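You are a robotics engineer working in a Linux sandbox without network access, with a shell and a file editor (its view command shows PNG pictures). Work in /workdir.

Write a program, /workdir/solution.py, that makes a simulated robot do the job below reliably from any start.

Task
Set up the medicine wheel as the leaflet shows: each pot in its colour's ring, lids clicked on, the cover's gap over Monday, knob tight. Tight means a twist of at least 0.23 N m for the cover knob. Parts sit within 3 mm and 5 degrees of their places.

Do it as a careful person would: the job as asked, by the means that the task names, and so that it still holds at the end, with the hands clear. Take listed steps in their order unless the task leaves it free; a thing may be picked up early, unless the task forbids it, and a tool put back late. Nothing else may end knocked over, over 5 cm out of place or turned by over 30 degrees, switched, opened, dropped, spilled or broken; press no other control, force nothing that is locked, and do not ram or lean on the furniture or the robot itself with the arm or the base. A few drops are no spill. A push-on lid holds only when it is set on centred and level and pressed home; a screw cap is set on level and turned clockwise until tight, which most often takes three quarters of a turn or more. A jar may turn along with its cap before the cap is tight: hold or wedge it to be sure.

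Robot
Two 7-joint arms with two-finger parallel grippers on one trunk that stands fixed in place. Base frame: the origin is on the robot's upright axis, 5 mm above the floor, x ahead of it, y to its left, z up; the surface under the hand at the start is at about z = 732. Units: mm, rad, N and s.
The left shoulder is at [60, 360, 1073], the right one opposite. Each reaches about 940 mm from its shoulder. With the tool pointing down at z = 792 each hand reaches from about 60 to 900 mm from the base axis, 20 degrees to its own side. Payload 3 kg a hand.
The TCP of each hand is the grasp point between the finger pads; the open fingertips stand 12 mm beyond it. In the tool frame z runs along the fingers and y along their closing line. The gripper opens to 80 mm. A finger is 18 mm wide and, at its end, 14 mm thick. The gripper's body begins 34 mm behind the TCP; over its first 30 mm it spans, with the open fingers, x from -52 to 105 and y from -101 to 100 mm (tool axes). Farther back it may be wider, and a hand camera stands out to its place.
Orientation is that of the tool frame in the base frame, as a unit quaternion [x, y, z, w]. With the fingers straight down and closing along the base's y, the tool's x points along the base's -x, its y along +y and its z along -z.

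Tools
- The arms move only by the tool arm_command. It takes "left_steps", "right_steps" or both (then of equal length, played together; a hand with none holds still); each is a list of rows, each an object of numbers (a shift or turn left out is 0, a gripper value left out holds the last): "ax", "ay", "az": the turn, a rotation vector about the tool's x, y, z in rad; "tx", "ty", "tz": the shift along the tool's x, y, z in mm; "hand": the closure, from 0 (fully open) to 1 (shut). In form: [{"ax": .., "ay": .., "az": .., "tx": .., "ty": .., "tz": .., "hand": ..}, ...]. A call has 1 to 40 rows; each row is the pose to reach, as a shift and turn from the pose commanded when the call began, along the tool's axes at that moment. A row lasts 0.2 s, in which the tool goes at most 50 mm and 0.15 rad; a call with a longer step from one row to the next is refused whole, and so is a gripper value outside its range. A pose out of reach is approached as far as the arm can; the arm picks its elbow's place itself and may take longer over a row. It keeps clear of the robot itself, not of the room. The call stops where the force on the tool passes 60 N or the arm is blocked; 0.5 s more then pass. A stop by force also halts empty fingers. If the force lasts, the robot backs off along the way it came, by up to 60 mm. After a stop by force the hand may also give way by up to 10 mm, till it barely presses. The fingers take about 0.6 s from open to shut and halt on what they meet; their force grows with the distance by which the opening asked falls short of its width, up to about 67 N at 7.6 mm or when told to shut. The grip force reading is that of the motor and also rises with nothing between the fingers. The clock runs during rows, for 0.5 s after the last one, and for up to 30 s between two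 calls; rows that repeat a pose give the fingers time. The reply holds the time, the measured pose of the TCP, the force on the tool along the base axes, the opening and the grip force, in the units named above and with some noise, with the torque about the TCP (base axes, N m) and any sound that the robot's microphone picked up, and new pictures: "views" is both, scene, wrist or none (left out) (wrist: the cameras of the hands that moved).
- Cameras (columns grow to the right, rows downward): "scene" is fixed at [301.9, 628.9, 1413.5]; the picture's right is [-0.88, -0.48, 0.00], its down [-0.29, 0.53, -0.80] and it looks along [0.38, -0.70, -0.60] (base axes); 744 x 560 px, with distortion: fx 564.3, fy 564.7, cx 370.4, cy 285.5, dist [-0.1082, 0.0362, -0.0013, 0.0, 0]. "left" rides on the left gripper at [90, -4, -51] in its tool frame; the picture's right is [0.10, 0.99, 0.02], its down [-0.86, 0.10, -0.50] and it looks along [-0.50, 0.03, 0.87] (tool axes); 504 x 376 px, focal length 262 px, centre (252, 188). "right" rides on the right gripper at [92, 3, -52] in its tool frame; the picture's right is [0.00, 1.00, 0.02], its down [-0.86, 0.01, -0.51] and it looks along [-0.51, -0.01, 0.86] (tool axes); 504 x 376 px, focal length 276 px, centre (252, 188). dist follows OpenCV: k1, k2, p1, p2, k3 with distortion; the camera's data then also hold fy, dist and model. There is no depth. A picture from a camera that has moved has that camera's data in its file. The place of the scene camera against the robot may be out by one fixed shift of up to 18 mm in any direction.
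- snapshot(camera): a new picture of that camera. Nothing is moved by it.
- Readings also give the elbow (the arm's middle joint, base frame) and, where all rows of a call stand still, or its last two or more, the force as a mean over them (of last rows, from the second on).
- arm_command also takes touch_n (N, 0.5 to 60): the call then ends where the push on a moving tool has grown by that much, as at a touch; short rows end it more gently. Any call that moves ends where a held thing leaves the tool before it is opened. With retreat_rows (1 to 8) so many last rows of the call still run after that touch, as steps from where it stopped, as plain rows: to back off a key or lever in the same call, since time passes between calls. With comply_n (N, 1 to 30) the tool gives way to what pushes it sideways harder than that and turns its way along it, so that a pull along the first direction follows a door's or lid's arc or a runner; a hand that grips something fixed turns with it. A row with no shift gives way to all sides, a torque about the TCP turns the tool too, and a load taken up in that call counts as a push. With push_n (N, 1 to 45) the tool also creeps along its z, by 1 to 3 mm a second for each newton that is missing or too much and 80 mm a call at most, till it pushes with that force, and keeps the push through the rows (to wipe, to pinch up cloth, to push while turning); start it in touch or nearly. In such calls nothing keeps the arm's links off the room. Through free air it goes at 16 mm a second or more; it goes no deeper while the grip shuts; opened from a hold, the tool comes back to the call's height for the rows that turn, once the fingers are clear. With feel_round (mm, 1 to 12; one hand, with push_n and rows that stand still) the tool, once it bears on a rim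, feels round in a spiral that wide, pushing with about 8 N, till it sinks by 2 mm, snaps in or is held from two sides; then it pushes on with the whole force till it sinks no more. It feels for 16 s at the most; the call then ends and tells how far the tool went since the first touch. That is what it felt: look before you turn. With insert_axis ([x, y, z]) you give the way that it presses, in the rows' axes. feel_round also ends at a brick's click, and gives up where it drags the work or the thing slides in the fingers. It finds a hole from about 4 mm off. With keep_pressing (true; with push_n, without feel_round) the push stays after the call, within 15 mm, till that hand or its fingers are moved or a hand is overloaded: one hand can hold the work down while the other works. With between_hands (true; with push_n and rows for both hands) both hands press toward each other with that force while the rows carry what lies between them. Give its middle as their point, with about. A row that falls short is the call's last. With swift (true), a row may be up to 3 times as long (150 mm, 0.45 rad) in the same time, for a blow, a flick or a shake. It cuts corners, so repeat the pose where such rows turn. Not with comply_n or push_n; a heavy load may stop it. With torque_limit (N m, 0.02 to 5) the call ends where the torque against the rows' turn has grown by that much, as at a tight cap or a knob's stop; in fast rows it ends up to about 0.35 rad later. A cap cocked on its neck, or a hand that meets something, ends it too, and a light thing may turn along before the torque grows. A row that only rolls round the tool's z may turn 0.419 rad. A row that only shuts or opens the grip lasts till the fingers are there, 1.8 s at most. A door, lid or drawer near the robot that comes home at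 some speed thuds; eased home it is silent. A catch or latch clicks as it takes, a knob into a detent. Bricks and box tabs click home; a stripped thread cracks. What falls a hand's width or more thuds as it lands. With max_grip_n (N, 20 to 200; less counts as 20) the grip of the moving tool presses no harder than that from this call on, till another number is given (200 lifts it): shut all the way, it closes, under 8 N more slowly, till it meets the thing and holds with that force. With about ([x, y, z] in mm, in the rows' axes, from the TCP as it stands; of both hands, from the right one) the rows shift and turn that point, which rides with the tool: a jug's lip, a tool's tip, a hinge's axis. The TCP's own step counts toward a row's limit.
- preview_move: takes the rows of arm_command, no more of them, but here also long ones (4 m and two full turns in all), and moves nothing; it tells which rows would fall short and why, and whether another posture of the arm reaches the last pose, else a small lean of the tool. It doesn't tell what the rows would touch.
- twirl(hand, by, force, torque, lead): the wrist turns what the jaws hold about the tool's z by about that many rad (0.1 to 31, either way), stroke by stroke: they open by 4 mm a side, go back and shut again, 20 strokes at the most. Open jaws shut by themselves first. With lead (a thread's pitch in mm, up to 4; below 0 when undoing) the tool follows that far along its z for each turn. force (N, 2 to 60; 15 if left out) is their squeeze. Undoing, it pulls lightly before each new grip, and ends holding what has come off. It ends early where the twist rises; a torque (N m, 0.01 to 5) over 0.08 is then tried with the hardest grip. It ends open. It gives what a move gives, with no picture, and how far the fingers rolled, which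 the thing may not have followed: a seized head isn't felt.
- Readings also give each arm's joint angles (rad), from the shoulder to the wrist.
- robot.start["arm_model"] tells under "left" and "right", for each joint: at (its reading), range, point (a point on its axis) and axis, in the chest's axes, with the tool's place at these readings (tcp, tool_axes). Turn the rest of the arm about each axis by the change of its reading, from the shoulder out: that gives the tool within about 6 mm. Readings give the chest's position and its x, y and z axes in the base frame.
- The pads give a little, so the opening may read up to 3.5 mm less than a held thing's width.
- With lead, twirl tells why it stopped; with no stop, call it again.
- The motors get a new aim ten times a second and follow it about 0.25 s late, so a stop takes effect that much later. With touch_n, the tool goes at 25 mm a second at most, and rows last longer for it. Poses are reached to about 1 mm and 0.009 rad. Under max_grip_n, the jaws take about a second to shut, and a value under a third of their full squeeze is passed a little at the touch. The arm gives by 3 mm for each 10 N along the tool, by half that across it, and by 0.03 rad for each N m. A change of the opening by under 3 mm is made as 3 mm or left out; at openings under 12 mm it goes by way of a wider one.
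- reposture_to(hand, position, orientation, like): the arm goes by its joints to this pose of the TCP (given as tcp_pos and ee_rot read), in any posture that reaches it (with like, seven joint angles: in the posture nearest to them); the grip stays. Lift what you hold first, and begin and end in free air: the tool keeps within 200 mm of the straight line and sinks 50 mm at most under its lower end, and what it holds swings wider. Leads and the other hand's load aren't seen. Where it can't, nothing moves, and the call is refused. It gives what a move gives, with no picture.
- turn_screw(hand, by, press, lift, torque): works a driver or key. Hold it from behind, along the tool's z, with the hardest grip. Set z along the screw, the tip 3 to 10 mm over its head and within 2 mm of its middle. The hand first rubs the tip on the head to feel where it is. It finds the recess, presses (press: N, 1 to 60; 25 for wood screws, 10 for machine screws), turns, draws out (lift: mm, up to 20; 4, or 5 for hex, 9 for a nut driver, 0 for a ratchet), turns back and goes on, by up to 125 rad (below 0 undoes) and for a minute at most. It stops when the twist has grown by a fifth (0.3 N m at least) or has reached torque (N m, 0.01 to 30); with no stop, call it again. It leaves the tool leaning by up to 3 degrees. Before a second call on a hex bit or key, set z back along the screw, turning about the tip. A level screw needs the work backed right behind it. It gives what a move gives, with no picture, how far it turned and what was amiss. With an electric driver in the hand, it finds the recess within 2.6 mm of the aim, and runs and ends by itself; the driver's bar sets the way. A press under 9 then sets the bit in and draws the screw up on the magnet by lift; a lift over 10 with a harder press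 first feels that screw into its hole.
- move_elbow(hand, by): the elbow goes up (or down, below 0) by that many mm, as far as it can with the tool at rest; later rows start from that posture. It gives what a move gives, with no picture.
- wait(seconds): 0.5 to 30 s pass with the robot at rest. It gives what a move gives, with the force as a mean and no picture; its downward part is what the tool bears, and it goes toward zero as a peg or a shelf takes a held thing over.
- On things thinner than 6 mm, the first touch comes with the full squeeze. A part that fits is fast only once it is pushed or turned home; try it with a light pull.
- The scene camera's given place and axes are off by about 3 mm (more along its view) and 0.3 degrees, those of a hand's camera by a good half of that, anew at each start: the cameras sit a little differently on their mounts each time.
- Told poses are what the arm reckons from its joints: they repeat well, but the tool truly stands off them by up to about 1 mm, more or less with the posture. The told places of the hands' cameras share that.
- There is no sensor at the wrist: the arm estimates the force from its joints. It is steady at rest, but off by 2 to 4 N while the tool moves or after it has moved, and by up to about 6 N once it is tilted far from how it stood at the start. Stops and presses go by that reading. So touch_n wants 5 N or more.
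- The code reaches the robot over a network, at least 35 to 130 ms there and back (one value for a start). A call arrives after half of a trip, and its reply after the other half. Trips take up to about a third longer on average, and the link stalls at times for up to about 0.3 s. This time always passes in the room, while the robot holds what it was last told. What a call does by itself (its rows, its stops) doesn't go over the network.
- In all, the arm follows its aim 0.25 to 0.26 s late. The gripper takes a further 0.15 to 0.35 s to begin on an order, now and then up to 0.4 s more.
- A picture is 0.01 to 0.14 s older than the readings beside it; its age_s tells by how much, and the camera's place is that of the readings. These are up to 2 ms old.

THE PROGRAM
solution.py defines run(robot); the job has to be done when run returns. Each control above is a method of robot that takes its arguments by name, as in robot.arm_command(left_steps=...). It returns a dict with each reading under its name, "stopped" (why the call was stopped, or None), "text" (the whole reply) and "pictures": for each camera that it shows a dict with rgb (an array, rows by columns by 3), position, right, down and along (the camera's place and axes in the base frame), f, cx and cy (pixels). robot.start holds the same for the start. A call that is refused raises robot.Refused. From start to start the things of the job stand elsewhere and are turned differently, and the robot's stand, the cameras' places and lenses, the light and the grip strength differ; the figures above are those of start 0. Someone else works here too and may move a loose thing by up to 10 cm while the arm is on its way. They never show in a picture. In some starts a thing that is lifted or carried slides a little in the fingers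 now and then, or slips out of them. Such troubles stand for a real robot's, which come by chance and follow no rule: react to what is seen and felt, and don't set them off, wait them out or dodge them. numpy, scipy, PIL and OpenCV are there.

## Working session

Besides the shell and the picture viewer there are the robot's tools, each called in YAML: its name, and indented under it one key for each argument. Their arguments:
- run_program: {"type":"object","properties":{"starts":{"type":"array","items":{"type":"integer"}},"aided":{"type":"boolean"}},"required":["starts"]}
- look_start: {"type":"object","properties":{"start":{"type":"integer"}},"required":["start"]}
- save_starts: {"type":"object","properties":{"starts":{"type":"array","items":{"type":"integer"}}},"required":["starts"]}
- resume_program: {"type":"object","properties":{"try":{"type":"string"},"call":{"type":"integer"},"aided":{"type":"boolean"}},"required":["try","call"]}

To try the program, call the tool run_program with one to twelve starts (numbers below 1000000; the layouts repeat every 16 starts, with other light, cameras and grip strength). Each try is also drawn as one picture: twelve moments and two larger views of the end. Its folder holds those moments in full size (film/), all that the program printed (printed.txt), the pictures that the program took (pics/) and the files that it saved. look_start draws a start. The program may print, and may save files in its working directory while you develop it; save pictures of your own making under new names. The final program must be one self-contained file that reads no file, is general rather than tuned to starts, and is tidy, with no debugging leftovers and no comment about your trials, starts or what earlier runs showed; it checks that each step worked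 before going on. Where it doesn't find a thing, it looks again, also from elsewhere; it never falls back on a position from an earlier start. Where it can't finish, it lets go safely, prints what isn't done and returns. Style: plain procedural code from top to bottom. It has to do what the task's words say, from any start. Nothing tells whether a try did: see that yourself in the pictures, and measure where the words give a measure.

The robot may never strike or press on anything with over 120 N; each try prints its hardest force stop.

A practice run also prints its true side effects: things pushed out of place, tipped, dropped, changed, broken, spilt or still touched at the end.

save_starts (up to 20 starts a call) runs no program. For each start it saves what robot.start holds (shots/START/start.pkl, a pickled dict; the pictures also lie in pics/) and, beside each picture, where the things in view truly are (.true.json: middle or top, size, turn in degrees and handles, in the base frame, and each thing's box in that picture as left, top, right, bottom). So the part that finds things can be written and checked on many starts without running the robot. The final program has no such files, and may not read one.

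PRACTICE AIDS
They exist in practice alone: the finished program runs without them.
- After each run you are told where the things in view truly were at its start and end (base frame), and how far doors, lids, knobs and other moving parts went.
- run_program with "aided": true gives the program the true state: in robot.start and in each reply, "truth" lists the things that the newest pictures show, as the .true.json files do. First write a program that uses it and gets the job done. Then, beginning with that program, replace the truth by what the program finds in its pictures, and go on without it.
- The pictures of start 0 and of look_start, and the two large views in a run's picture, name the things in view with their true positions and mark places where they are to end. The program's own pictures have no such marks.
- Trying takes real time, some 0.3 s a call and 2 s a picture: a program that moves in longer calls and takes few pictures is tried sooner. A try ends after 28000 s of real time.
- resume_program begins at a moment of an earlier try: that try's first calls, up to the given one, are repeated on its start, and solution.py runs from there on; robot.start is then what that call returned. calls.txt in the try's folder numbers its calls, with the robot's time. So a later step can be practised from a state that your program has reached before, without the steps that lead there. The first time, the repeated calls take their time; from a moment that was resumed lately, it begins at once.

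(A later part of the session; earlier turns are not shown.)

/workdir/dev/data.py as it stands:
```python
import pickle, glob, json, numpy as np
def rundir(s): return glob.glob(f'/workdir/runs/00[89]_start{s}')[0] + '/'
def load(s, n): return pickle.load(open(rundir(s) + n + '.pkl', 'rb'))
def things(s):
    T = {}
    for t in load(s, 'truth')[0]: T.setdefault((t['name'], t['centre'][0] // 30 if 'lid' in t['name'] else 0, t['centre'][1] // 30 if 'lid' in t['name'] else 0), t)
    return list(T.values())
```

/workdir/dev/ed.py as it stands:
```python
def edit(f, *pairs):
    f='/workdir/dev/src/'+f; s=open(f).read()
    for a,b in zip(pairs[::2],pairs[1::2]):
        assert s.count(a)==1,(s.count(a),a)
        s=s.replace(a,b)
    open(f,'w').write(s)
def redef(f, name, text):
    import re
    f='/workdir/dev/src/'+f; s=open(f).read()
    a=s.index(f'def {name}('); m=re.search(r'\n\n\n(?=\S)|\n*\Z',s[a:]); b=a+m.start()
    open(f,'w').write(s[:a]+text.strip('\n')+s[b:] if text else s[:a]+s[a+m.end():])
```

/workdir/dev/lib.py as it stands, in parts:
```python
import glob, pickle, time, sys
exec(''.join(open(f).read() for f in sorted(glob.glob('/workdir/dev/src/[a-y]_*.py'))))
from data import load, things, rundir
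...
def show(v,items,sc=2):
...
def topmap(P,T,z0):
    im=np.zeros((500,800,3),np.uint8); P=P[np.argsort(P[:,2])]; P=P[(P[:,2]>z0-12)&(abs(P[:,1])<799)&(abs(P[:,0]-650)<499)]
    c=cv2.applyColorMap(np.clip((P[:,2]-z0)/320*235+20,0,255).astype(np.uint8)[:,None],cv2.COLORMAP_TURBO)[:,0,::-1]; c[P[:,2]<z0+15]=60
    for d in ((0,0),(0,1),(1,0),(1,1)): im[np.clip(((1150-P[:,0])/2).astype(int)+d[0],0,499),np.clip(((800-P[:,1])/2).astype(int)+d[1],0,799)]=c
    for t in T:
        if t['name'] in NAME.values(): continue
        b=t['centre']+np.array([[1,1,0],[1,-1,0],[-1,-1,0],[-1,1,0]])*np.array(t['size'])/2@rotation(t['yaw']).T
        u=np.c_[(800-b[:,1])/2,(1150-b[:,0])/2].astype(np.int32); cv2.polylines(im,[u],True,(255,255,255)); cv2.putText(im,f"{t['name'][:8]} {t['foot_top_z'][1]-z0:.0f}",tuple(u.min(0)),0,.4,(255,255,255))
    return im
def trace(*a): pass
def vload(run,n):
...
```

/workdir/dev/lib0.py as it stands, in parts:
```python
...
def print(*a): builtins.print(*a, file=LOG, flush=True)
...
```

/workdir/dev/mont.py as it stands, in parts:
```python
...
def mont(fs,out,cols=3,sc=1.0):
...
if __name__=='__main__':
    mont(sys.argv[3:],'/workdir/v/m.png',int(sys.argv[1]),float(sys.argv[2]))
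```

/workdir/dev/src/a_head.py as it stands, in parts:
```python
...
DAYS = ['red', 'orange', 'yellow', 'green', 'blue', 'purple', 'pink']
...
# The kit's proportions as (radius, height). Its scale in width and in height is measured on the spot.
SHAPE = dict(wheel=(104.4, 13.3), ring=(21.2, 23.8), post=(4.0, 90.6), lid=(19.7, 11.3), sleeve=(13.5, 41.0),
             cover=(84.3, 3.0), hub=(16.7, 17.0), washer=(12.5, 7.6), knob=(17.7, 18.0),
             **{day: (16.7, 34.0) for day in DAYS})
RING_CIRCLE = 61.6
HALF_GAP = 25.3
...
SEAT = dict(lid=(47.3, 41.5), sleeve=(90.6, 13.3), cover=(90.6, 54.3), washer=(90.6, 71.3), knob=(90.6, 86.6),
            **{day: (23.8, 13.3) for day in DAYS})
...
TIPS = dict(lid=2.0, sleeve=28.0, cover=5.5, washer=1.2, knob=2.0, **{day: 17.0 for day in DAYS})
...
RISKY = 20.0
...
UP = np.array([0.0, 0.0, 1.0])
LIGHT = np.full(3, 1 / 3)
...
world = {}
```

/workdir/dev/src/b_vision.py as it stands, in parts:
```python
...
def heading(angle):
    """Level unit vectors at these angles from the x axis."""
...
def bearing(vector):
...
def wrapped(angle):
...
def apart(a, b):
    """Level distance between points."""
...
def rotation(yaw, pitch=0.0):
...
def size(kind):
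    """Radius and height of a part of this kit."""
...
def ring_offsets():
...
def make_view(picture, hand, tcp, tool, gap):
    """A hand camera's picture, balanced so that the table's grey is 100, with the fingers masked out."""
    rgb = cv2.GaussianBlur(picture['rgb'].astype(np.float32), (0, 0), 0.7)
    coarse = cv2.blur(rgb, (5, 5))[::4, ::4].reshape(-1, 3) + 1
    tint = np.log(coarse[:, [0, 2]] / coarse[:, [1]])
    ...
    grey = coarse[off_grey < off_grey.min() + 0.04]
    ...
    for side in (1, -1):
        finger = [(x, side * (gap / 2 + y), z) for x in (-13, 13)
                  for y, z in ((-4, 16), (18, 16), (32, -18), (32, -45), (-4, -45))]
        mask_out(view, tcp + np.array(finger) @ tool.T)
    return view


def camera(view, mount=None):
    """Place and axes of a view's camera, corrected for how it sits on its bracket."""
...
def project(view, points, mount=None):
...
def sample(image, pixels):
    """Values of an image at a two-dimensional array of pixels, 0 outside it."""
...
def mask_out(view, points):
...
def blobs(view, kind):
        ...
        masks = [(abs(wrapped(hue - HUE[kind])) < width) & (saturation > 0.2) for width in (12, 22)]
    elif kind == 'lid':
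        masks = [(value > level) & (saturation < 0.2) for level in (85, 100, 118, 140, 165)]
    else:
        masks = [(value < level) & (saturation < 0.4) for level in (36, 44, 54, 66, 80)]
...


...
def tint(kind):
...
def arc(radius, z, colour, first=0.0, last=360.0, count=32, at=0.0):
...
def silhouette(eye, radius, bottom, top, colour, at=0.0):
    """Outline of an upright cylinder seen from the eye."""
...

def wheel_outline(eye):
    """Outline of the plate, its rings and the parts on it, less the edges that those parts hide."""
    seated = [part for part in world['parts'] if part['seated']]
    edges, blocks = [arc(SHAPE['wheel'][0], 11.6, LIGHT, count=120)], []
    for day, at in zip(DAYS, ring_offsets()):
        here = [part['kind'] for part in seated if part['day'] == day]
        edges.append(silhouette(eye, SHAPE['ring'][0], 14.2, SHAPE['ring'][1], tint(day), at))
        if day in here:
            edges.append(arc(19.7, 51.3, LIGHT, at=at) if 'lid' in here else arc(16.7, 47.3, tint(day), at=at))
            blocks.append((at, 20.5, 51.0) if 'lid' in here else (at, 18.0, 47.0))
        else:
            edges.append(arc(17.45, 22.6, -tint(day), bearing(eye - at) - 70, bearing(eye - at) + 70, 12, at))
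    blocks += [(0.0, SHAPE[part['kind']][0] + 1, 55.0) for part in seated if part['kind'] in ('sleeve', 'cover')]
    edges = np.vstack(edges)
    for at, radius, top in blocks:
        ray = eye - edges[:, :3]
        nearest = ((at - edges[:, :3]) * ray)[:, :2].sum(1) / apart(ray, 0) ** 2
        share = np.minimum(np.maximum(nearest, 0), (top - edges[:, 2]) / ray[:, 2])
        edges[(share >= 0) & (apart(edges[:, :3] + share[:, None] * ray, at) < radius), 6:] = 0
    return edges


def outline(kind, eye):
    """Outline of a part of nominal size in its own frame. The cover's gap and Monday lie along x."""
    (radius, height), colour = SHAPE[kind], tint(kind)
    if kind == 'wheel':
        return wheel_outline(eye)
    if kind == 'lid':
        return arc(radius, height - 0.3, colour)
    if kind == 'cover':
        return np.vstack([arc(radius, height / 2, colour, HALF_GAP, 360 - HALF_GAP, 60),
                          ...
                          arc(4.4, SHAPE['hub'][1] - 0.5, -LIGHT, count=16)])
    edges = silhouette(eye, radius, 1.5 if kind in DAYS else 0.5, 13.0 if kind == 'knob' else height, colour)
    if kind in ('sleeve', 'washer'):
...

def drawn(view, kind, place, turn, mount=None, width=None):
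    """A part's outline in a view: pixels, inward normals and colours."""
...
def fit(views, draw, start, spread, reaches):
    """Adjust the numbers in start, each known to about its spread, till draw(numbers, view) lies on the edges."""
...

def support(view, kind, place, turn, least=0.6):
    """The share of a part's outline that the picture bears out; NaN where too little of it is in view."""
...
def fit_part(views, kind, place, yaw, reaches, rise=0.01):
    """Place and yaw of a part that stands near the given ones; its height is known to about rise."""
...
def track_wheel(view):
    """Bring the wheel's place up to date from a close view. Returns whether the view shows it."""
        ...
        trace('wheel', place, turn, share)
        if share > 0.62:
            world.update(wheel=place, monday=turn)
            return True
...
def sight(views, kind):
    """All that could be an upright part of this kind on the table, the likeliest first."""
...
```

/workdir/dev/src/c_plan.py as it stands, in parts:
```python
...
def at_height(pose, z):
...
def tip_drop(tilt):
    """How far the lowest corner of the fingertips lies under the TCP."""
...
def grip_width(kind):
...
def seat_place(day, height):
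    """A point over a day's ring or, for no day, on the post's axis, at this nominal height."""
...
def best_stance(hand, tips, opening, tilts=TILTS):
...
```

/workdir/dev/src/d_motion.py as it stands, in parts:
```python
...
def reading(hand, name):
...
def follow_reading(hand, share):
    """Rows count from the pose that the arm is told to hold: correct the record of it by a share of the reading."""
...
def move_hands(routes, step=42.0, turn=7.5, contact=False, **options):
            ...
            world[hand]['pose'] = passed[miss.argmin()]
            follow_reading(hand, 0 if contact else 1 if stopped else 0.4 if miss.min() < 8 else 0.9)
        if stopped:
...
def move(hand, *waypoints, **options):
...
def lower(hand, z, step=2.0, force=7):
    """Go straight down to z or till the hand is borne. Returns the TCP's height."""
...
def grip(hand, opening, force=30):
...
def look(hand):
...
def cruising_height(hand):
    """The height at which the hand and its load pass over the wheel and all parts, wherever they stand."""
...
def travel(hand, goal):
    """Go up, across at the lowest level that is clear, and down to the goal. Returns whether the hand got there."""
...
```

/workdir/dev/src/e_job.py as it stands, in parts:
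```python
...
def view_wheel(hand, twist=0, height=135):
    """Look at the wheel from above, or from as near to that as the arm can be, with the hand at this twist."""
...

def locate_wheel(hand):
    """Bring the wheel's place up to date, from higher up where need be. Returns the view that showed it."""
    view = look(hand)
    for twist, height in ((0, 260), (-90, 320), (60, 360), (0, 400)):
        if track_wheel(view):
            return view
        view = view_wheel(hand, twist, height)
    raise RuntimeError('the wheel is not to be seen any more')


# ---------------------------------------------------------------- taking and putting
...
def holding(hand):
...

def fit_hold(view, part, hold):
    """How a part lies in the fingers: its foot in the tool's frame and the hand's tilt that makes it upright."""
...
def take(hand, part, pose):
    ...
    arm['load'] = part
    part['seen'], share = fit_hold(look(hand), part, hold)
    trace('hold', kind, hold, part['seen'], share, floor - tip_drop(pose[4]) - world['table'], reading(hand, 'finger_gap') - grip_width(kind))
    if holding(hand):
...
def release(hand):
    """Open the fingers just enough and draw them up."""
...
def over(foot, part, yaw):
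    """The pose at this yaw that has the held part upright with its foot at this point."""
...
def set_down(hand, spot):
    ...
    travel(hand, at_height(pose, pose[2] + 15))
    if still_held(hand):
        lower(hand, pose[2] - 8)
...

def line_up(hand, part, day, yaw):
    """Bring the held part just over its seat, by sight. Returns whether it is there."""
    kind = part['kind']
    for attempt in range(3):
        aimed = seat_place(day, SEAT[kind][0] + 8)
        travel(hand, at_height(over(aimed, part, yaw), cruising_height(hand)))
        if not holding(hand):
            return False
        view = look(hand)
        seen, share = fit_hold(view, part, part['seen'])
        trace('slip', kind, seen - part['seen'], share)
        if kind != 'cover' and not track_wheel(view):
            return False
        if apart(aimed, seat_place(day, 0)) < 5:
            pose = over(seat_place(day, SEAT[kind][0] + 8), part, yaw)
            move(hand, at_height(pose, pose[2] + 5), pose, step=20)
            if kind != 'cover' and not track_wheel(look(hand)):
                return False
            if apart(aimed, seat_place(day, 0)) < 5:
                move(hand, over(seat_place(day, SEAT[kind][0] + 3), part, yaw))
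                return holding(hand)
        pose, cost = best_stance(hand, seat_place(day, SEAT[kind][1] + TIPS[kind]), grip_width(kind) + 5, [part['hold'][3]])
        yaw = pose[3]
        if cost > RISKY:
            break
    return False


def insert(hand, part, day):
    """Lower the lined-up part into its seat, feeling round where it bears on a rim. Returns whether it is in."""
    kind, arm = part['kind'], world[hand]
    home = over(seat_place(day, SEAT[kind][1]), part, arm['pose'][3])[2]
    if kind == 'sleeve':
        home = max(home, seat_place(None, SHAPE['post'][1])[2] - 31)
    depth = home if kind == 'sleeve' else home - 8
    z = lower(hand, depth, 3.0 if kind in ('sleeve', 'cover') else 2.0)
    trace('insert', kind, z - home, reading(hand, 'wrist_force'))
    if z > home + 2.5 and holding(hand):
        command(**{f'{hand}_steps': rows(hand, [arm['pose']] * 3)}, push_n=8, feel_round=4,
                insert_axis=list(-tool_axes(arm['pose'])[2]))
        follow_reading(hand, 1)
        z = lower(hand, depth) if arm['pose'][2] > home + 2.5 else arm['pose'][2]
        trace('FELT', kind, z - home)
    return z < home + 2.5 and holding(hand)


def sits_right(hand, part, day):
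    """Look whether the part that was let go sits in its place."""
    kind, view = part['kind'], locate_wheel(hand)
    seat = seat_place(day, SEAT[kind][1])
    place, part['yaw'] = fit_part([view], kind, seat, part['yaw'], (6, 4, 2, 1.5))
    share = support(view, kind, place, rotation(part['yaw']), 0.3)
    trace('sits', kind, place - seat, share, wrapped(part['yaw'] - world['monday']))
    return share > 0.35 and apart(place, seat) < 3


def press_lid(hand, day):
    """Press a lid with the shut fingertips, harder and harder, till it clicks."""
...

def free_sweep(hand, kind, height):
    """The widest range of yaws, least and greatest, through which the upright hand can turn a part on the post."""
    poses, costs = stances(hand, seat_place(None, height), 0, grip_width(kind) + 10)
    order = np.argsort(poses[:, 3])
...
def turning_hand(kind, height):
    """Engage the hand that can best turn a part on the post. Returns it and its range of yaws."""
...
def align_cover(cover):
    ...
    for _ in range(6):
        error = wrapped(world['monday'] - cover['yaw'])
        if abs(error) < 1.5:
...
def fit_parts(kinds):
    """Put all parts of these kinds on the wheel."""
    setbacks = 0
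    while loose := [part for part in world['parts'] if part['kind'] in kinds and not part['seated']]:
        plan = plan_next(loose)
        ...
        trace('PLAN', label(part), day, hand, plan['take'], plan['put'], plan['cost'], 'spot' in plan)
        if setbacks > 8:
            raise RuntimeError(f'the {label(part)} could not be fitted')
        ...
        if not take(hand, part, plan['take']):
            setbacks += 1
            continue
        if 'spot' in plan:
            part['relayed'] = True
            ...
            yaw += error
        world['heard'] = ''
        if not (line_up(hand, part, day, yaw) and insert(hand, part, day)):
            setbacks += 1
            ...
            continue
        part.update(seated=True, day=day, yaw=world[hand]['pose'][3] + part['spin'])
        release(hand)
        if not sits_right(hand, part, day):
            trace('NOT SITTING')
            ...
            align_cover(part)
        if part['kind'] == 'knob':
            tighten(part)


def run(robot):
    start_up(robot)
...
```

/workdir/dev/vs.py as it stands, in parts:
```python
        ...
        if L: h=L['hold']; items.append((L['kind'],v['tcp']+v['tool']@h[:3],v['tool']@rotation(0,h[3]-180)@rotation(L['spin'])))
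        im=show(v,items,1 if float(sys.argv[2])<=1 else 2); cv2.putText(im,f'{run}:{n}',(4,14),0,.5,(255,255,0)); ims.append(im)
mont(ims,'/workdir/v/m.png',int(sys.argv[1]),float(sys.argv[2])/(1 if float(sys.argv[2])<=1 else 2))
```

```bash
cd /workdir/dev; cp -r src src_011; cat > /tmp/ed1.py <<'E'
import sys; sys.path.insert(0,'/workdir/dev')
from ed import *
edit('b_vision.py',
'''for x in (-13, 13)
                  for y, z in ((-4, 16), (18, 16), (32, -18), (32, -45), (-4, -45))]''',
'''for x in (-11.5, 12)
                  for y, z in ((-1, 14), (17, 14), (30, -18), (32, -45), (-1, -45))]''')
redef('b_vision.py','wheel_outline','''
def wheel_outline(eye):
    """Outline of the plate, its rings and the parts on it, less the edges that those parts hide."""
    seated = {(part['kind'], part['day']): part for part in world['parts'] if part['seated']}
    edges = [arc(SHAPE['wheel'][0], 11.6, LIGHT, count=120)]
    blocks = [(0.0, 4.5, 90.0)] + [(0.0, 14.5, 55.0)] * (('sleeve', None) in seated)
    for day, at in zip(DAYS, ring_offsets()):
        edges.append(silhouette(eye, SHAPE['ring'][0], 14.2, SHAPE['ring'][1], tint(day), at))
        if ('lid', day) in seated:
            edges.append(arc(19.7, 51.3, LIGHT, at=at))
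            blocks.append((at, 20.5, 51.0))
        elif (day, day) in seated:
            edges.append(arc(16.7, 47.3, tint(day), at=at))
            blocks.append((at, 18.0, 47.0))
        else:
            edges.append(arc(17.45, 22.6, -tint(day), bearing(eye - at) - 70, bearing(eye - at) + 70, 12, at))
    edges = np.vstack(edges)
    ray = eye - edges[:, :3]
    for at, radius, top in blocks:
        nearest = ((at - edges[:, :3]) * ray)[:, :2].sum(1) / apart(ray, 0) ** 2
        share = np.minimum(np.maximum(nearest, 0), (top - edges[:, 2]) / ray[:, 2])
        edges[(share >= 0) & (apart(edges[:, :3] + share[:, None] * ray, at) < radius), 6:] = 0
    if cover := seated.get(('cover', None)):
        radius, level = SHAPE['cover'][0], SEAT['cover'][1] + SHAPE['cover'][1] / 2
        through = (edges[:, :3] + ray * (level - edges[:, 2:3]) / ray[:, 2:]) @ rotation(cover['yaw'])
        edges[(apart(through, 0) < radius + 2) & (abs(bearing(through.T)) > HALF_GAP - 2), 6:] = 0
        gap = cover['yaw'] + HALF_GAP + 4, cover['yaw'] + 356 - HALF_GAP
        edges = np.vstack([edges, arc(radius, level, tint('cover'), *gap, 80)])
    return edges
''')
edit('b_vision.py',
'''def support(view, kind, place, turn, least=0.6):''','''def support(view, kind, place, turn, least=0.6):''',
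'''        if share > 0.62:
            world.update(wheel=place, monday=turn)''','''        if share > 0.52:
            world.update(wheel=place, monday=turn)''')
redef('e_job.py','locate_wheel','''
def locate_wheel(hand):
    """Bring the wheel's place up to date, from higher up where need be. Returns the view that showed it."""
    view = look(hand)
    for twist, height in ((0, 260), (-90, 320), (60, 360), (0, 400), (0, 300)):
        if track_wheel(past_load(view)):
            return view
        view = view_wheel(hand, twist, height)
    raise RuntimeError('the wheel is not to be seen any more')
''')
redef('e_job.py','fit_hold','''
def held_pose(view, part, hold):
    """A hold is a part's foot in the tool's frame and the hand's tilt that makes it upright."""
    return view['tcp'] + view['tool'] @ hold[:3], view['tool'] @ rotation(0, hold[3] - 180) @ rotation(part['spin'])


def past_load(view):
    """The view with what its hand holds masked out."""
    view = dict(view, free=view['free'].copy())
    if part := world[view['hand']]['load']:
        (foot, turn), (radius, height) = held_pose(view, part, part['hold']), size(part['kind'])
        rim = (radius + 2) * heading(np.arange(0, 360, 10.0))
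        mask_out(view, foot + np.vstack([rim - UP, rim + height * UP]) @ turn.T)
    return view


def fit_hold(view, part, hold):
    """The hold that a view of the held part shows, and the share of its outline that bears it out."""
    if part['kind'] != 'cover':
        view = dict(view, free=np.pad(np.ones_like(view['free'][3:-3, 3:-3]), 3))
    hold = fit([view], lambda n, _: drawn(view, part['kind'], *held_pose(view, part, n)), hold, [3, 0.5, 3, 4],
               (12, 8, 5, 3, 2, 2))
    return hold, support(view, part['kind'], *held_pose(view, part, hold), 0.1)
''')
redef('e_job.py','line_up','''
def line_up(hand, part, day, yaw):
    """Bring the held part just over its seat, by sight. Returns whether it is there."""
    kind = part['kind']
    for attempt in range(5):
        aimed = seat_place(day, SEAT[kind][0] + 8)
        travel(hand, at_height(over(aimed, part, yaw), cruising_height(hand)))
        if not holding(hand):
            return False
        view = look(hand) if kind == 'cover' else locate_wheel(hand)
        seen, share = fit_hold(view, part, part['seen'])
        trace('slip', kind, seen - part['seen'], share)
        if kind == 'cover' and support(past_load(view), 'wheel', world['wheel'], rotation(world['monday']), 0.03) < 0.3:
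            return False
        if apart(aimed, seat_place(day, 0)) < 5 and apart(aimed, view['tcp']) < 30:
            pose = over(seat_place(day, SEAT[kind][0] + 8), part, yaw)
            move(hand, at_height(pose, pose[2] + 5), pose, step=20)
            if kind == 'cover' or track_wheel(past_load(look(hand))) and apart(aimed, seat_place(day, 0)) < 5:
                move(hand, over(seat_place(day, SEAT[kind][0] + 3), part, yaw))
                return holding(hand)
        pose, cost = best_stance(hand, seat_place(day, SEAT[kind][1] + TIPS[kind]), grip_width(kind) + 5, [part['hold'][3]])
        yaw = pose[3]
        if cost > RISKY:
            break
    return False
''')
redef('e_job.py','insert','''
def insert(hand, part, day):
    """Lower the lined-up part into its seat, circling lightly where it bears on a rim. Returns whether it is in."""
    kind, pose = part['kind'], world[hand]['pose']
    home = over(seat_place(day, SEAT[kind][1]), part, pose[3])[2]
    if kind == 'sleeve':
        home = max(home, seat_place(None, SHAPE['post'][1])[2] - 31)
    depth = home if kind == 'sleeve' else home - 8
    z = lower(hand, depth, 3.0 if kind in ('sleeve', 'cover') else 2.0)
    trace('insert', kind, z - home, reading(hand, 'wrist_force'))
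    for radius in (1.3, 2.2, 3.2):
        if z < home + 2.5 or not holding(hand):
            break
        circle = [[*(pose[:2] + radius * heading(angle)[:2]), z - 3, *pose[3:]] for angle in np.arange(0, 361, 45.0)]
        move(hand, at_height(pose, z - 3), *np.array(circle), at_height(pose, z - 3), contact=True)
        trace('circled', reading(hand, 'tcp_pos')[2] - z, reading(hand, 'wrist_force'))
        move(hand, at_height(pose, reading(hand, 'tcp_pos')[2]), contact=True)
        z = lower(hand, depth, 3.0)
        trace('FELT', kind, radius, z - home)
    return home - 4 < z < home + 2.5 and holding(hand)
''')
redef('e_job.py','sits_right','''
def sits_right(hand, part, day):
    """Look whether the part that was let go sits in its place. Its yaw now counts from Monday."""
    kind, view = part['kind'], locate_wheel(hand)
    seat = seat_place(day, SEAT[kind][1])
    place, yaw = fit_part([view], kind, seat, world['monday'] + part['yaw'], (6, 4, 2, 1.5))
    part['yaw'] = wrapped(yaw - world['monday'])
    share = support(view, kind, place, rotation(yaw), 0.3)
    trace('sits', kind, place - seat, share, part['yaw'])
    return share > 0.35 and apart(place, seat) < 3
''')
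edit('e_job.py',
"def free_sweep(hand, kind, height):","def free_sweep(hand, kind, height, tilt=0):",
"through which the upright hand can","through which the hand can",
"seat_place(None, height), 0, grip_width","seat_place(None, height), tilt, grip_width",
"error = wrapped(world['monday'] - cover['yaw'])","error = -cover['yaw']",
"yaw=world[hand]['pose'][3] + part['spin'])\n        release(hand)\n        if not sits","yaw=wrapped(world[hand]['pose'][3] + part['spin'] - world['monday']))\n        if part['kind'] == 'knob':\n            screw(hand, sweep[0])\n        release(hand)\n        if not sits",
"        world['heard'] = ''\n        if not (line_up","        if part['kind'] == 'knob':\n            sweep = free_sweep(hand, 'knob', SEAT['knob'][1], part['hold'][3])\n            yaw = sweep[1]\n        world['heard'] = ''\n        if not (line_up",
"    setbacks = 0\n","",
"if setbacks > 8:","part['tries'] = part.get('tries', 0) + 1\n        if part['tries'] > 8:",
"            setbacks += 1\n            continue\n        if 'spot'","            continue\n        if 'spot'",
"            setbacks += 1\n            if still","            if still")
redef('e_job.py','tighten','''
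def screw(hand, yaw):
    """Press on the gripped knob and turn it clockwise to this yaw. Returns whether it resisted."""
    pose = at_height(world[hand]['pose'], reading(hand, 'tcp_pos')[2] - 7)
    move(hand, pose, contact=True)
    trace('pressed', reading(hand, 'ft_torque'), reading(hand, 'wrist_force'))
    turn = max(pose[3] - yaw, 1)
    stopped = move(hand, pose - [0, 0, turn / 290, turn, 0], contact=True, torque_limit=0.5)
    trace('stroke', pose[3] - world[hand]['pose'][3], reading(hand, 'tcp_pos'), reading(hand, 'ft_torque'), reading(hand, 'wrist_force'), stopped)
    move(hand, at_height(world[hand]['pose'], reading(hand, 'tcp_pos')[2]), contact=True)
    return bool(stopped)


def tighten(knob):
    """Screw the knob down stroke by stroke, pressing on it, till it resists."""
    rise = (TIPS['knob'] * world['scale'][1] + tip_drop(0)) * UP
    hand, least, most = turning_hand('knob', SEAT['washer'][1] + SHAPE['washer'][1] + TIPS['knob'])
    arm = world[hand]
    arm['opening'] = grip_width('knob') + 10
    travel(hand, np.array([*world['wheel'][:2], cruising_height(hand) + 20, most, 0]))
    locate_wheel(hand)
    pose = np.array([*(seat_place(None, SEAT['knob'][1]) + rise), most, 0])
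    bottom = (seat_place(None, SEAT['washer'][1] + SHAPE['washer'][1]) + rise)[2]
    travel(hand, at_height(pose, pose[2] + 22))
    lower(hand, pose[2], 4.0)
    for _ in range(int(14 * 360 / (most - least))):
        grip(hand, 0, 60)
        resisted = screw(hand, least)
        pose[2] = reading(hand, 'tcp_pos')[2]
        trace('height', pose[2] - bottom)
        if resisted and pose[2] < bottom + 2:
            arm['load'] = knob
            release(hand)
            sits_right(hand, next(part for part in world['parts'] if part['kind'] == 'cover'), None)
            return
        grip(hand, grip_width('knob') + 10)
        move(hand, pose, turn=20)
        view = look(hand)
        place, _ = fit_part([view], 'knob', pose[:3] - rise, 0, (8, 5, 3, 2), 3)
        trace('knob at', place - pose[:3] + rise)
        track_wheel(view)
    raise RuntimeError('the knob does not get tight')
''')
edit('d_motion.py',"follow_reading(hand, 0 if contact else 1 if stopped else 0.4 if miss.min() < 8 else 0.9)",
"""reset = stopped and (not contact or 'now the measured' in stopped)
            follow_reading(hand, 1 if reset else 0 if contact else 0.4 if miss.min() < 8 else 0.9)""")
E
python3 /tmp/ed1.py; grep -h "as much as" /workdir/runs/011_start57/replies.txt | head -2 | sed 's/q \[[^]]*\]//' | cut -c1-400
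cat > a2.py <<'E'
from lib import *
import re
np.set_printoptions(precision=2,suppress=True,linewidth=200)
import lib
for s in sys.argv[1:]:
    d=sorted(glob.glob(f'/workdir/runs/*_start{s}'))[-1]; n=0
    for l in open(d+'/log.txt'):
        m=re.match(r'\[\d+s c\d+ v(\d+)\] (hold|slip) (\w+)',l)
        if not m: continue
        v=vload(s,m[1]); L=world[v['hand']]['load']
        for p in world['parts']:
            if p['seated'] and '011' in d: p['yaw']=wrapped(p['yaw']-world['monday'])
        if m[2]=='hold': h0,s0=fit_hold(v,L,L['hold']); d0=h0-L['hold']
        else:
            h1,s1=fit_hold(v,L,h0); w0=world['wheel'].copy(); pv=past_load(v)
            s_before=support(pv,'wheel',world['wheel'],rotation(world['monday']),0.03)
            ok=track_wheel(pv)
            print(s,m[1],m[3],d0,round(s0,2),'slip',h1-h0,round(s1,2),'wheel',round(s_before,2),ok,world['wheel']-w0,round(support(pv,'wheel',world['wheel'],rotation(world['monday']),0.03),2))
            n+=m[3]=='washer'
            if n>2: break
E
OMP_NUM_THREADS=1 python3 a2.py 57 58
```

```text
76 69.5 left 22 {'touch_n': 7} [495.4, 135.2, 704.1] F [-0.4, 0.9, 1.6] T [0.01, 0.07, 0.03] gap 0.0  ["stopped in row 9 (left hand): the force on the tool changed by as much as was asked; the commanded pose now lies on the row's line, as far along as the tool got"]
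89 95.4 left 22 {'touch_n': 7} [571.2, 1.3, 783.4] F [0.7, 1.4, 0.9] T [-0.19, 0.12, -0.04] gap 0.0  ["stopped in row 18 (left hand): the force on the tool changed by as much as was asked; the commanded pose now lies on the row's line, as far along as the tool got"]
57 62 blue [ 0.09 -0.01 -0.22 -0.96] 0.81 slip [-0.7   0.3   0.4  -1.74] 0.88 wheel 0.8 True [-0.13  0.41 -0.01] 0.84
57 68 purple [-0.48 -0.18  0.32 -0.96] 0.74 slip [-0.24  0.03  0.52 -1.27] 0.86 wheel 0.83 True [-0.17 -0.46 -0.36] 0.87
57 74 red [-0.93 -0.01  0.05 -1.31] 0.81 slip [ 0.01  0.26  0.51 -0.35] 0.88 wheel 0.83 True [-0.26 -0.34 -0.18] 0.88
57 80 yellow [-0.27 -0.2   0.18 -0.8 ] 0.81 slip [-0.59  0.13  0.09 -0.02] 0.88 wheel 0.86 True [-0.22  0.2  -0.04] 0.9
57 86 green [-1.1  -0.09  1.16 -1.12] 0.76 slip [-0.4  -0.07  0.02  0.03] 0.81 wheel 0.55 True [ 0.73  1.08 -0.15] 0.85
57 92 pink [-0.35  0.16  0.83  0.26] 0.76 slip [-0.2   0.33  0.28  0.58] 0.83 wheel 0.79 True [ 0.05 -0.38  0.02] 0.82
57 98 orange [-1.13  0.38  0.92  0.44] 0.9 slip [ 0.14 -0.32  0.41  0.9 ] 0.81 wheel 0.68 True [-0.6  -0.03 -0.19] 0.78
57 104 lid [-1.24  0.26  0.7   0.06] 0.84 slip [-1.3  -0.    0.66 -0.48] 0.81 wheel 0.7 True [0.67 0.38 0.12] 0.9
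57 110 lid [-1.59  0.08  0.72 -0.19] 0.91 slip [ 0.55 -0.09  0.61 -3.13] 0.62 wheel 0.61 True [-0.64 -0.7  -0.26] 0.81
57 117 lid [-1.13  0.02  1.13 -0.  ] 0.81 slip [ 0.65  0.06 -0.23 -3.81] 0.62 wheel 0.72 True [-0.37 -0.49 -0.2 ] 0.83
57 123 lid [-1.66  0.08  1.62 -0.76] 0.91 slip [-0.71  0.23  0.25 -0.35] 0.84 wheel 0.68 True [ 0.89 -0.11 -0.07] 0.81
57 129 lid [-1.95  0.11  1.21 -0.56] 0.91 slip [-0.1  -0.11  0.1  -0.05] 0.78 wheel 0.72 True [ 0.57 -0.   -0.44] 0.88
57 135 lid [-1.08 -0.01  0.71 -0.58] 0.91 slip [-3.92 -0.08  2.01  1.13] 0.88 wheel 0.36 True [-0.56 -1.7  -0.27] 0.87
57 141 lid [-2.67  0.22  1.48 -1.35] 0.97 slip [-0.85  0.21  0.19 -0.29] 0.88 wheel 0.87 True [ 0.3  -0.1  -0.01] 0.84
57 147 lid [-1.05 -0.11  0.5  -0.59] 0.84 slip [-3.81  0.32  1.61  0.95] 0.84 wheel 0.75 True [ 0.32 -0.28 -0.01] 0.75
57 154 lid [-0.78 -0.04  0.67 -0.93] 0.84 slip [-3.76  0.23  1.4   0.96] 0.88 wheel 0.71 True [ 0.62 -0.14  0.03] 0.76
57 161 lid [-1.21 -0.01  0.12 -0.63] 0.84 slip [-2.25  0.1   1.35 -1.15] 0.81 wheel 0.67 True [ 0.64 -0.32 -0.03] 0.8
57 167 sleeve [-0.97  0.01  0.45 -0.17] 0.81 slip [-0.14  0.25 -0.05  0.02] 0.83 wheel 0.55 True [ 0.82  0.92 -0.32] 0.82
57 173 cover [ 0.18 -0.23 -0.75  0.31] 0.74 slip [-0.44  0.04  0.34 -0.37] 0.71 wheel 0.54 False [0. 0. 0.] 0.54
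57 186 washer [-0.45 -0.04 -0.38 -0.95] 0.98 slip [0.12 0.06 0.21 0.83] 0.84 wheel 0.69 True [ 0.21  0.21 -0.03] 0.75
57 194 washer [-0.21 -0.07 -0.12  0.24] 0.95 slip [-0.17  0.11  0.36  0.03] 0.84 wheel 0.74 True [0.12 0.18 0.03] 0.78
57 202 washer [ 0.27  0.05  0.18 -0.32] 0.86 slip [-0.33 -0.1   0.19  0.09] 0.8 wheel 0.64 True [ 0.21  0.38 -0.  ] 0.77
58 68 yellow [-0.05  0.14 -0.66 -1.33] 0.83 slip [-0.07  0.13  0.24 -1.05] 0.83 wheel 0.9 True [-0.12  0.09 -0.07] 0.9
58 74 pink [-0.04 -0.09 -0.71 -1.83] 0.76 slip [ 0.1  -0.01 -0.04 -0.23] 0.83 wheel 0.86 True [-0.03  0.25 -0.11] 0.89
58 80 red [-0.1  -0.12 -0.5  -1.33] 0.83 slip [0.17 0.17 0.38 0.83] 0.86 wheel 0.86 True [ 0.19 -0.21  0.03] 0.87
58 86 orange [-0.23  0.06 -0.31 -2.34] 0.83 slip [ 0.37 -0.21 -0.23 -0.14] 0.79 wheel 0.87 True [ 0.05 -0.03  0.06] 0.89
58 92 purple [-0.01 -0.27 -0.35 -0.75] 0.83 slip [-0.2   0.08  0.13 -1.63] 0.79 wheel 0.83 True [-0.19  0.12 -0.07] 0.84
58 98 green [-0.31 -0.26 -0.28 -1.29] 0.83 slip [0.3  0.42 0.25 0.62] 0.67 wheel 0.79 True [-0.09 -0.19  0.2 ] 0.8
58 108 blue [ 0.22 -0.35 -0.38 -0.74] 0.79 slip [-0.41  0.28 -0.22 -0.95] 0.81 wheel 0.86 True [-0.03 -0.14 -0.03] 0.81
58 114 lid [-1.31  0.21  0.88 -1.1 ] 0.88 slip [ 0.7  -0.01  0.13 -4.25] 0.69 wheel 0.78 True [0.01 0.06 0.05] 0.79
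58 121 lid [-1.25  0.    0.56 -0.85] 0.91 slip [ 1.06  0.03  0.27 -4.31] 0.75 wheel 0.81 True [0.07 0.05 0.08] 0.82
58 128 lid [-2.04  0.1   0.93 -1.45] 0.94 slip [ 0.01  0.07  0.91 -4.  ] 0.81 wheel 0.77 True [0.38 0.06 0.11] 0.79
58 135 lid [-0.97  0.01  0.39 -0.67] 0.81 slip [-1.43 -0.15  0.56 -0.65] 0.81 wheel 0.76 True [-0.21 -0.26  0.05] 0.83
58 142 lid [-1.2   0.    0.61 -0.61] 0.81 slip [-0.01  0.14  0.65 -3.88] 0.84 wheel 0.78 True [0.26 0.28 0.02] 0.8
58 148 lid [-0.7  -0.22  0.63 -0.47] 0.88 slip [ 0.32  0.61 -0.48  0.24] 0.72 wheel 0.81 True [-0.13  0.01  0.01] 0.87
58 154 lid [-1.51  0.02  0.08 -0.96] 0.88 slip [-1.79  0.    1.27 -0.93] 0.94 wheel 0.85 True [ 0.02  0.21 -0.12] 0.88
58 160 lid [-0.85  0.07  0.49 -0.87] 0.94 slip [-0.84  0.09  0.83 -0.49] 0.81 wheel 0.82 True [-0.14 -0.29 -0.15] 0.81
58 166 lid [-0.85  0.19  0.51 -0.68] 0.88 slip [-1.27  0.16  0.43 -0.45] 0.81 wheel 0.69 True [0.04 0.51 0.9 ] 0.8
58 172 lid [-0.49  0.1  -0.19 -0.67] 0.84 slip [-3.93  0.25  2.06  1.02] 0.91 wheel 0.7 True [ 0.59 -0.45 -0.09] 0.85
58 178 lid [-1.06  0.07  0.46 -0.98] 0.81 slip [-3.12  0.07  3.91  2.3 ] 0.91 wheel 0.55 True [-0.3   0.1  -1.23] 0.85
58 184 sleeve [ 0.32 -0.03 -0.69 -0.09] 0.84 slip [ 0.26  0.28 -0.15 -0.18] 0.79 wheel 0.81 True [ 0.01 -0.26 -0.04] 0.8
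58 190 cover [ 0.03  0.18 -0.97 -0.51] 0.96 slip [-0.15 -0.24 -0.05  0.03] 0.77 wheel nan False [0. 0. 0.] nan
58 196 washer [-0.23  0.11 -0.1  -0.98] 0.84 slip [-0.11  0.21 -0.    0.18] 0.82 wheel 0.69 True [0.36 0.25 0.02] 0.71
58 202 washer [-0.33  0.11 -0.19 -0.71] 0.86 slip [-0.25  0.17  0.1  -0.07] 0.82 wheel 0.72 True [-0.12 -0.02  0.  ] 0.72
58 208 washer [-0.94  0.14 -0.17 -1.03] 0.86 slip [ 0.16  0.48 -0.05  0.52] 0.8 wheel 0.71 True [-0.03  0.27  0.01] 0.67
```

```bash
cd /workdir/dev; cat > z1.py <<'E'
# z1.py run:n,.. zoom on the held part with the believed hold
from lib import *
from mont import mont
ims=[]
for a in sys.argv[2:]:
    run,ns=a.split(':')
    for n in ns.split(','):
        v=vload(run,n); L=world[v['hand']]['load']
        if L: kind,(pl,R)=L['kind'],held_pose(v,L,L['hold'])
        else:
            p=min((p for p in world['parts'] if not p['seated']),key=lambda p:apart(p['place'],v['tcp'])); kind=p['kind']
            pl,y=fit_part([v],kind,np.append(p['place'][:2],world['table']),p['yaw'],(9,6,3,2,1.5)); R=rotation(y)
        v['free'][:]=1
        im=show(v,[(kind,pl,R)],3); c=(project(v,pl+R@UP*size('hub' if kind=='cover' else kind)[1]/2)*3).astype(int)
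        im=np.pad(im,((250,250),(250,250),(0,0)))[c[1]+250-190:c[1]+250+190,c[0]+250-190:c[0]+250+190].copy()
        cv2.putText(im,f'{run}:{n}',(4,14),0,.5,(255,255,0)); ims.append(im)
mont(ims,'/workdir/v/m.png',int(sys.argv[1]),1)
E
OMP_NUM_THREADS=1 python3 z1.py 4 57:132,133,134,135,83,84,85,86 58:175,176,177,178
```

```text
(no output)
```

View /workdir/v/m.png

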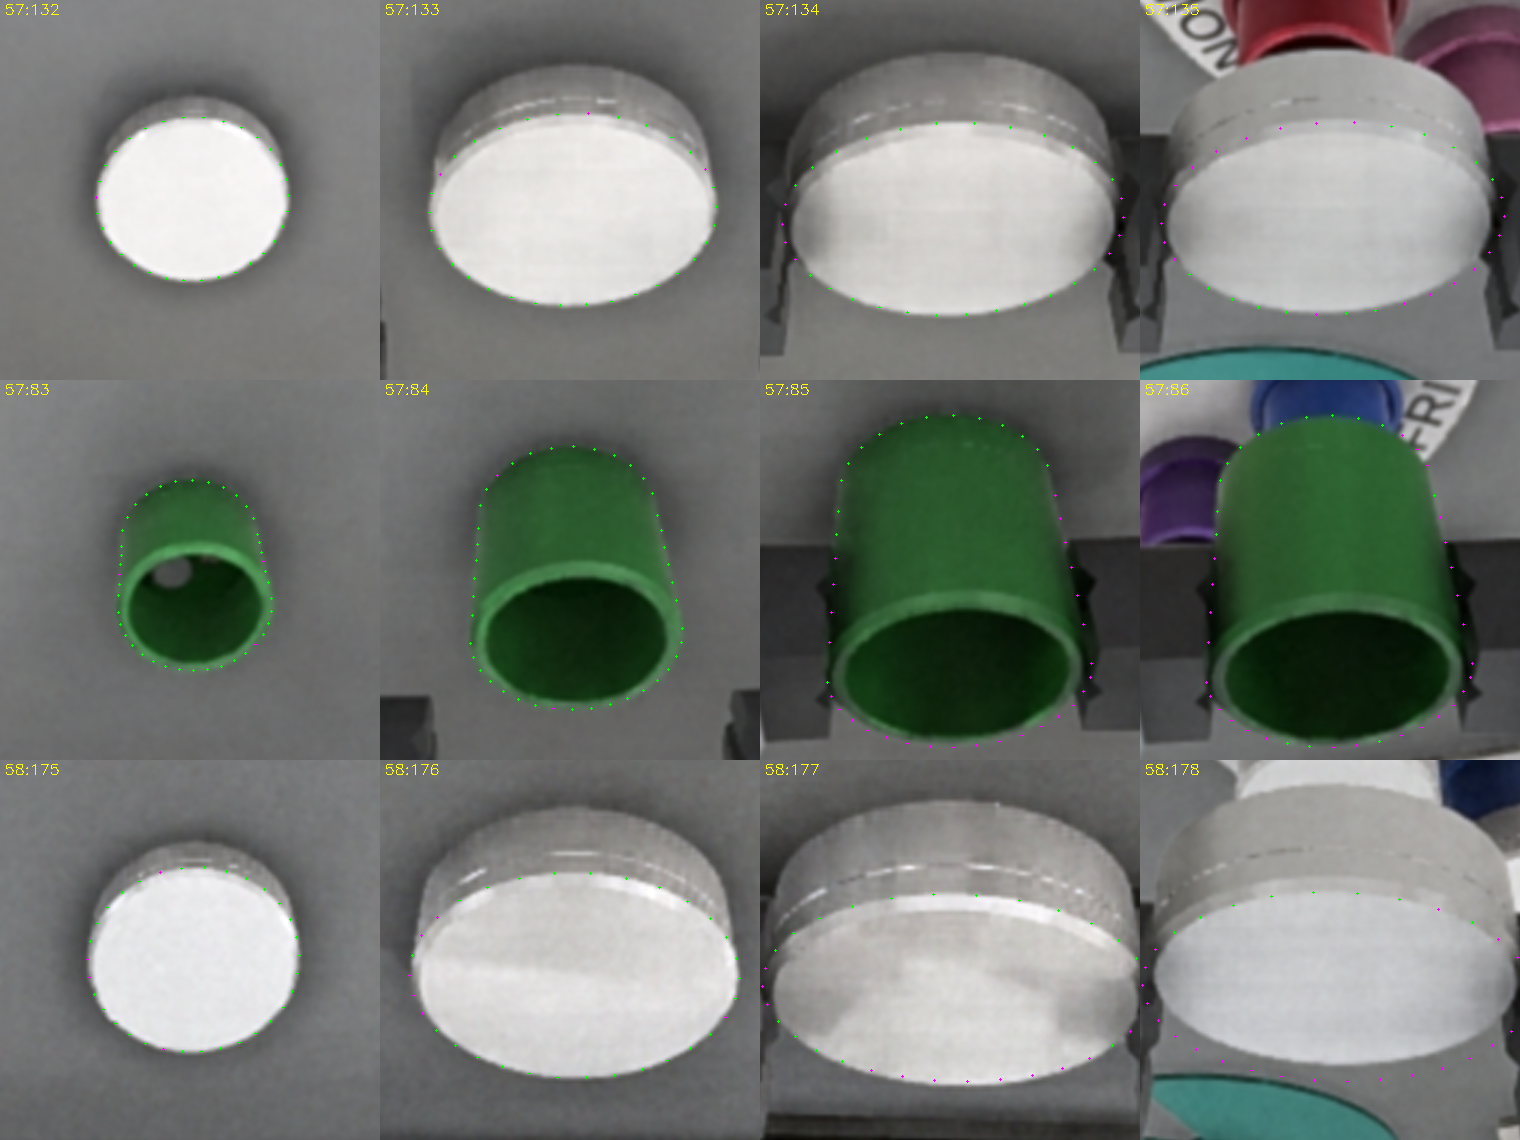

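```bash
cd /workdir/dev; cat > a3.py <<'E'
from lib import *
import re
np.set_printoptions(precision=2,suppress=True,linewidth=200)
# per take: fit x,y,(y of gripped view) and dims r,bottom,top of the silhouette
res={}
for s in sys.argv[1:]:
    d=sorted(glob.glob(f'/workdir/runs/*_start{s}'))[-1]
    for l in open(d+'/log.txt'):
        m=re.match(r'\[\d+s c\d+ v(\d+)\] (hold) (\w+)',l)
        if not m or m[3]=='cover': continue
        n=int(m[1]); V=[vload(s,k) for k in (n-2,n-1,n)]; L=world[V[0]['hand']]['load']; kind=L['kind']
        foot=held_pose(V[2],L,L['hold'])[0]; z=foot[2]; fr=np.diag(world['scale'][[0,0,1]])
        def draw(q,v):
            place=np.array([q[0],q[1],z])+(v is V[2])*q[2]*v['tool'][:,1]
            e=silhouette(np.linalg.solve(fr,camera(v)[0]-place),q[3],q[4],q[5],tint(kind))[:30]
            P=place+e[:,:3]@fr; px,ah=project(v,np.stack([P,P+.05*e[:,3:6]@fr])); nn=(ah-px)[:,::-1]*[1,-1]
            return px,nn/np.linalg.norm(nn,axis=1,keepdims=True),e[:,6:]
        r,h=SHAPE[kind]; q0=[*L['place'][:2],(foot-L['place'])@V[2]['tool'][:,1],r,1.0 if kind in DAYS else 0.2,{'lid':10.3,'knob':13}.get(kind,h)]
        q=fit(V,draw,q0,[5,5,2,3,3,3],(3,2,1.5,1.5))
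        res.setdefault(('pot' if kind in DAYS else kind,s),[]).append([(np.append(q[:2],z)-foot)@V[2]['tool'][:,0],*q[2:]])
for k in sorted(res): a=np.array(res[k]); print(k,len(a),'dx,dy,r,bot,top',a.mean(0),a.std(0))
E
OMP_NUM_THREADS=1 python3 a3.py 57 58 52
```

```text
('lid', '52') 9 dx,dy,r,bot,top [-0.2   0.16 19.57  0.43 10.97] [0.5  0.36 0.17 0.44 0.57]
('lid', '57') 10 dx,dy,r,bot,top [-0.53 -0.08 19.55  0.26 10.72] [0.43 0.36 0.1  0.68 0.47]
('lid', '58') 11 dx,dy,r,bot,top [-0.1   0.13 19.49  0.5  11.24] [0.46 0.46 0.08 0.43 0.38]
('pot', '52') 9 dx,dy,r,bot,top [-0.36  0.02 16.76  1.17 33.83] [0.92 0.17 0.2  0.69 0.8 ]
('pot', '57') 7 dx,dy,r,bot,top [-0.49 -0.26 16.76  0.82 33.38] [0.42 0.27 0.1  0.66 0.7 ]
('pot', '58') 8 dx,dy,r,bot,top [ 0.01  0.04 16.73  1.59 34.24] [0.39 0.29 0.09 0.54 0.41]
('sleeve', '52') 1 dx,dy,r,bot,top [-0.32  0.35 13.74  0.05 40.84] [0. 0. 0. 0. 0.]
('sleeve', '57') 1 dx,dy,r,bot,top [-0.12 -0.12 13.65  1.28 40.85] [0. 0. 0. 0. 0.]
('sleeve', '58') 1 dx,dy,r,bot,top [ 0.85 -0.12 13.68  2.04 41.82] [0. 0. 0. 0. 0.]
('washer', '52') 1 dx,dy,r,bot,top [ 0.27  0.97 12.6   0.71  7.93] [0. 0. 0. 0. 0.]
('washer', '57') 9 dx,dy,r,bot,top [-0.3  -0.19 12.61  0.45  7.69] [0.44 0.42 0.05 0.54 0.44]
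('washer', '58') 9 dx,dy,r,bot,top [-0.34  0.18 12.61  0.66  7.79] [0.25 0.2  0.06 0.23 0.21]
```

```bash
cd /workdir/dev; cat > /tmp/ed2.py <<'E'
import sys; sys.path.insert(0,'/workdir/dev')
from ed import *
edit('a_head.py',"lid=(19.7, 11.3), sleeve=(13.5, 41.0)","lid=(19.6, 11.3), sleeve=(13.7, 41.0)","washer=(12.5, 7.6)","washer=(12.6, 7.8)","(16.7, 34.0)","(16.75, 34.0)")
edit('b_vision.py',
'''    if kind == 'lid':
        return arc(radius, height - 0.3, colour)
''','''    if kind == 'lid' and np.linalg.norm(eye) > 160:
        return arc(radius, height - 0.3, colour)
''',
"    edges = silhouette(eye, radius, 1.5 if kind in DAYS else 0.5, 13.0 if kind == 'knob' else height, colour)",
"    edges = silhouette(eye, radius, 1.0 if kind in DAYS else 0.4, 13.0 if kind == 'knob' else height - 0.4, colour)")
redef('e_job.py','held_pose','''
def held_pose(view, part):
    """Foot and axes of a held part. Its hold is its foot in the tool's frame and the hand's tilt that makes it upright."""
    hold = part['hold']
    return view['tcp'] + view['tool'] @ hold[:3], view['tool'] @ rotation(0, hold[3] - 180) @ rotation(part['spin'])
''')
redef('e_job.py','fit_hold','''
def slide(view, part):
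    """How far the held part has slid down in the fingers: where its outline has the most contrast."""
    foot, turn = held_pose(view, part)
    drops, contrast = np.arange(-1, 10, 0.25), []
    for drop in drops:
        pixels, normals, _ = drawn(view, part['kind'], foot - drop * UP, turn)
        inner, outer = sample(view['rgb'], np.stack([pixels + 0.8 * normals, pixels - 0.8 * normals]))
        contrast.append(np.tanh(abs(inner - outer).sum(1) / 20).mean())
    trace('slide', part['kind'], drops[np.argmax(contrast)], max(contrast), max(contrast[:8]))
    return drops[np.argmax(contrast)]
''')
edit('e_job.py',"held_pose(view, part, part['hold']), size","held_pose(view, part), size",
'''    part['seen'], share = fit_hold(look(hand), part, hold)
    trace('hold', kind, hold, part['seen'], share, floor''','''    trace('hold', kind, hold, look(hand) and '', floor''',
'''        seen, share = fit_hold(view, part, part['seen'])
        trace('slip', kind, seen - part['seen'], share)
''','''        if (drop := slide(view, part)) > 0.8:
            part['hold'][:3] -= drop * UP @ view['tool']
''')
E
python3 /tmp/ed2.py
cat > a2.py <<'E'
from lib import *
import re, lib
np.set_printoptions(precision=2,suppress=True,linewidth=200)
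for s in sys.argv[1:]:
    d=sorted(glob.glob(f'/workdir/runs/*_start{s}'))[-1]; out=[]
    lib.trace=lambda *a: out.append(f'{m[1]}{a[1][:3]} {a[2]:.2f}({a[3]:.2f},{a[4]:.2f})')
    for l in open(d+'/log.txt'):
        m=re.match(r'\[\d+s c\d+ v(\d+)\] (slip|slide) (\w+)',l)
        if not m: continue
        v=vload(s,m[1]); L=world[v['hand']]['load']; slide(v,L)
    print(s,*out)
E
OMP_NUM_THREADS=1 python3 a2.py 57 58 52
```

```text
57 62blu -0.25(0.92,0.92) 68pur 0.50(0.91,0.91) 74red 0.00(0.91,0.91) 80yel -0.50(0.92,0.92) 86gre 0.25(0.85,0.85) 92pin 0.50(0.89,0.89) 98ora 0.50(0.95,0.95) 104lid 0.00(0.87,0.87) 110lid -0.25(0.84,0.84) 117lid -0.75(0.85,0.85) 123lid 0.25(0.90,0.90) 129lid 0.25(0.84,0.84) 135lid 0.50(0.91,0.91) 141lid -0.75(0.92,0.92) 147lid -0.50(0.91,0.91) 154lid 0.00(0.90,0.90) 161lid -0.50(0.89,0.89) 167sle -0.25(0.85,0.85) 173cov -0.50(0.74,0.74) 186was -0.25(0.97,0.97) 194was 0.25(0.96,0.96) 202was 0.50(0.97,0.97) 210was -0.25(0.96,0.96) 218was -0.50(0.96,0.96) 226was 0.50(0.97,0.97) 234was 0.25(0.96,0.96) 242was 0.00(0.95,0.95) 250was 0.25(0.94,0.94)
58 68yel 0.00(0.93,0.93) 74pin -0.25(0.92,0.92) 80red -0.50(0.93,0.93) 86ora 0.00(0.91,0.91) 92pur 0.00(0.89,0.89) 98gre 0.00(0.81,0.81) 108blu -0.75(0.93,0.93) 114lid -0.50(0.91,0.91) 121lid 0.00(0.90,0.90) 128lid 0.00(0.92,0.92) 135lid -1.00(0.84,0.84) 142lid -0.25(0.93,0.93) 148lid -0.25(0.86,0.86) 154lid -1.00(0.89,0.89) 160lid 0.00(0.94,0.94) 166lid -0.50(0.95,0.95) 172lid -0.50(0.95,0.95) 178lid 1.75(0.84,0.44) 184sle -0.50(0.85,0.85) 190cov -1.00(0.69,0.69) 196was 0.00(0.93,0.93) 202was -0.25(0.92,0.92) 208was -1.00(0.87,0.87) 214was 0.00(0.97,0.97) 220was -0.50(0.97,0.97) 226was -0.25(0.96,0.96) 232was -0.25(0.98,0.98) 238was -0.25(0.96,0.96) 244was 0.25(0.94,0.94)
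52 62gre -0.25(0.88,0.88) 68yel -1.00(0.91,0.91) 81blu -0.25(0.92,0.92) 91red 0.00(0.90,0.90) 97ora -0.50(0.80,0.80) 103pin -0.25(0.86,0.86) 109pur 0.25(0.68,0.68) 115lid 0.25(0.82,0.82) 122lid 0.00(0.76,0.76) 128lid -0.50(0.82,0.82) 134lid -0.25(0.82,0.82) 140lid 0.00(0.88,0.88) 146lid 0.25(0.60,0.60) 152lid 0.75(0.48,0.48) 159lid 7.00(0.48,0.42) 165lid -0.25(0.88,0.88) 171sle 0.25(0.89,0.89) 177cov -1.00(0.40,0.40)
```

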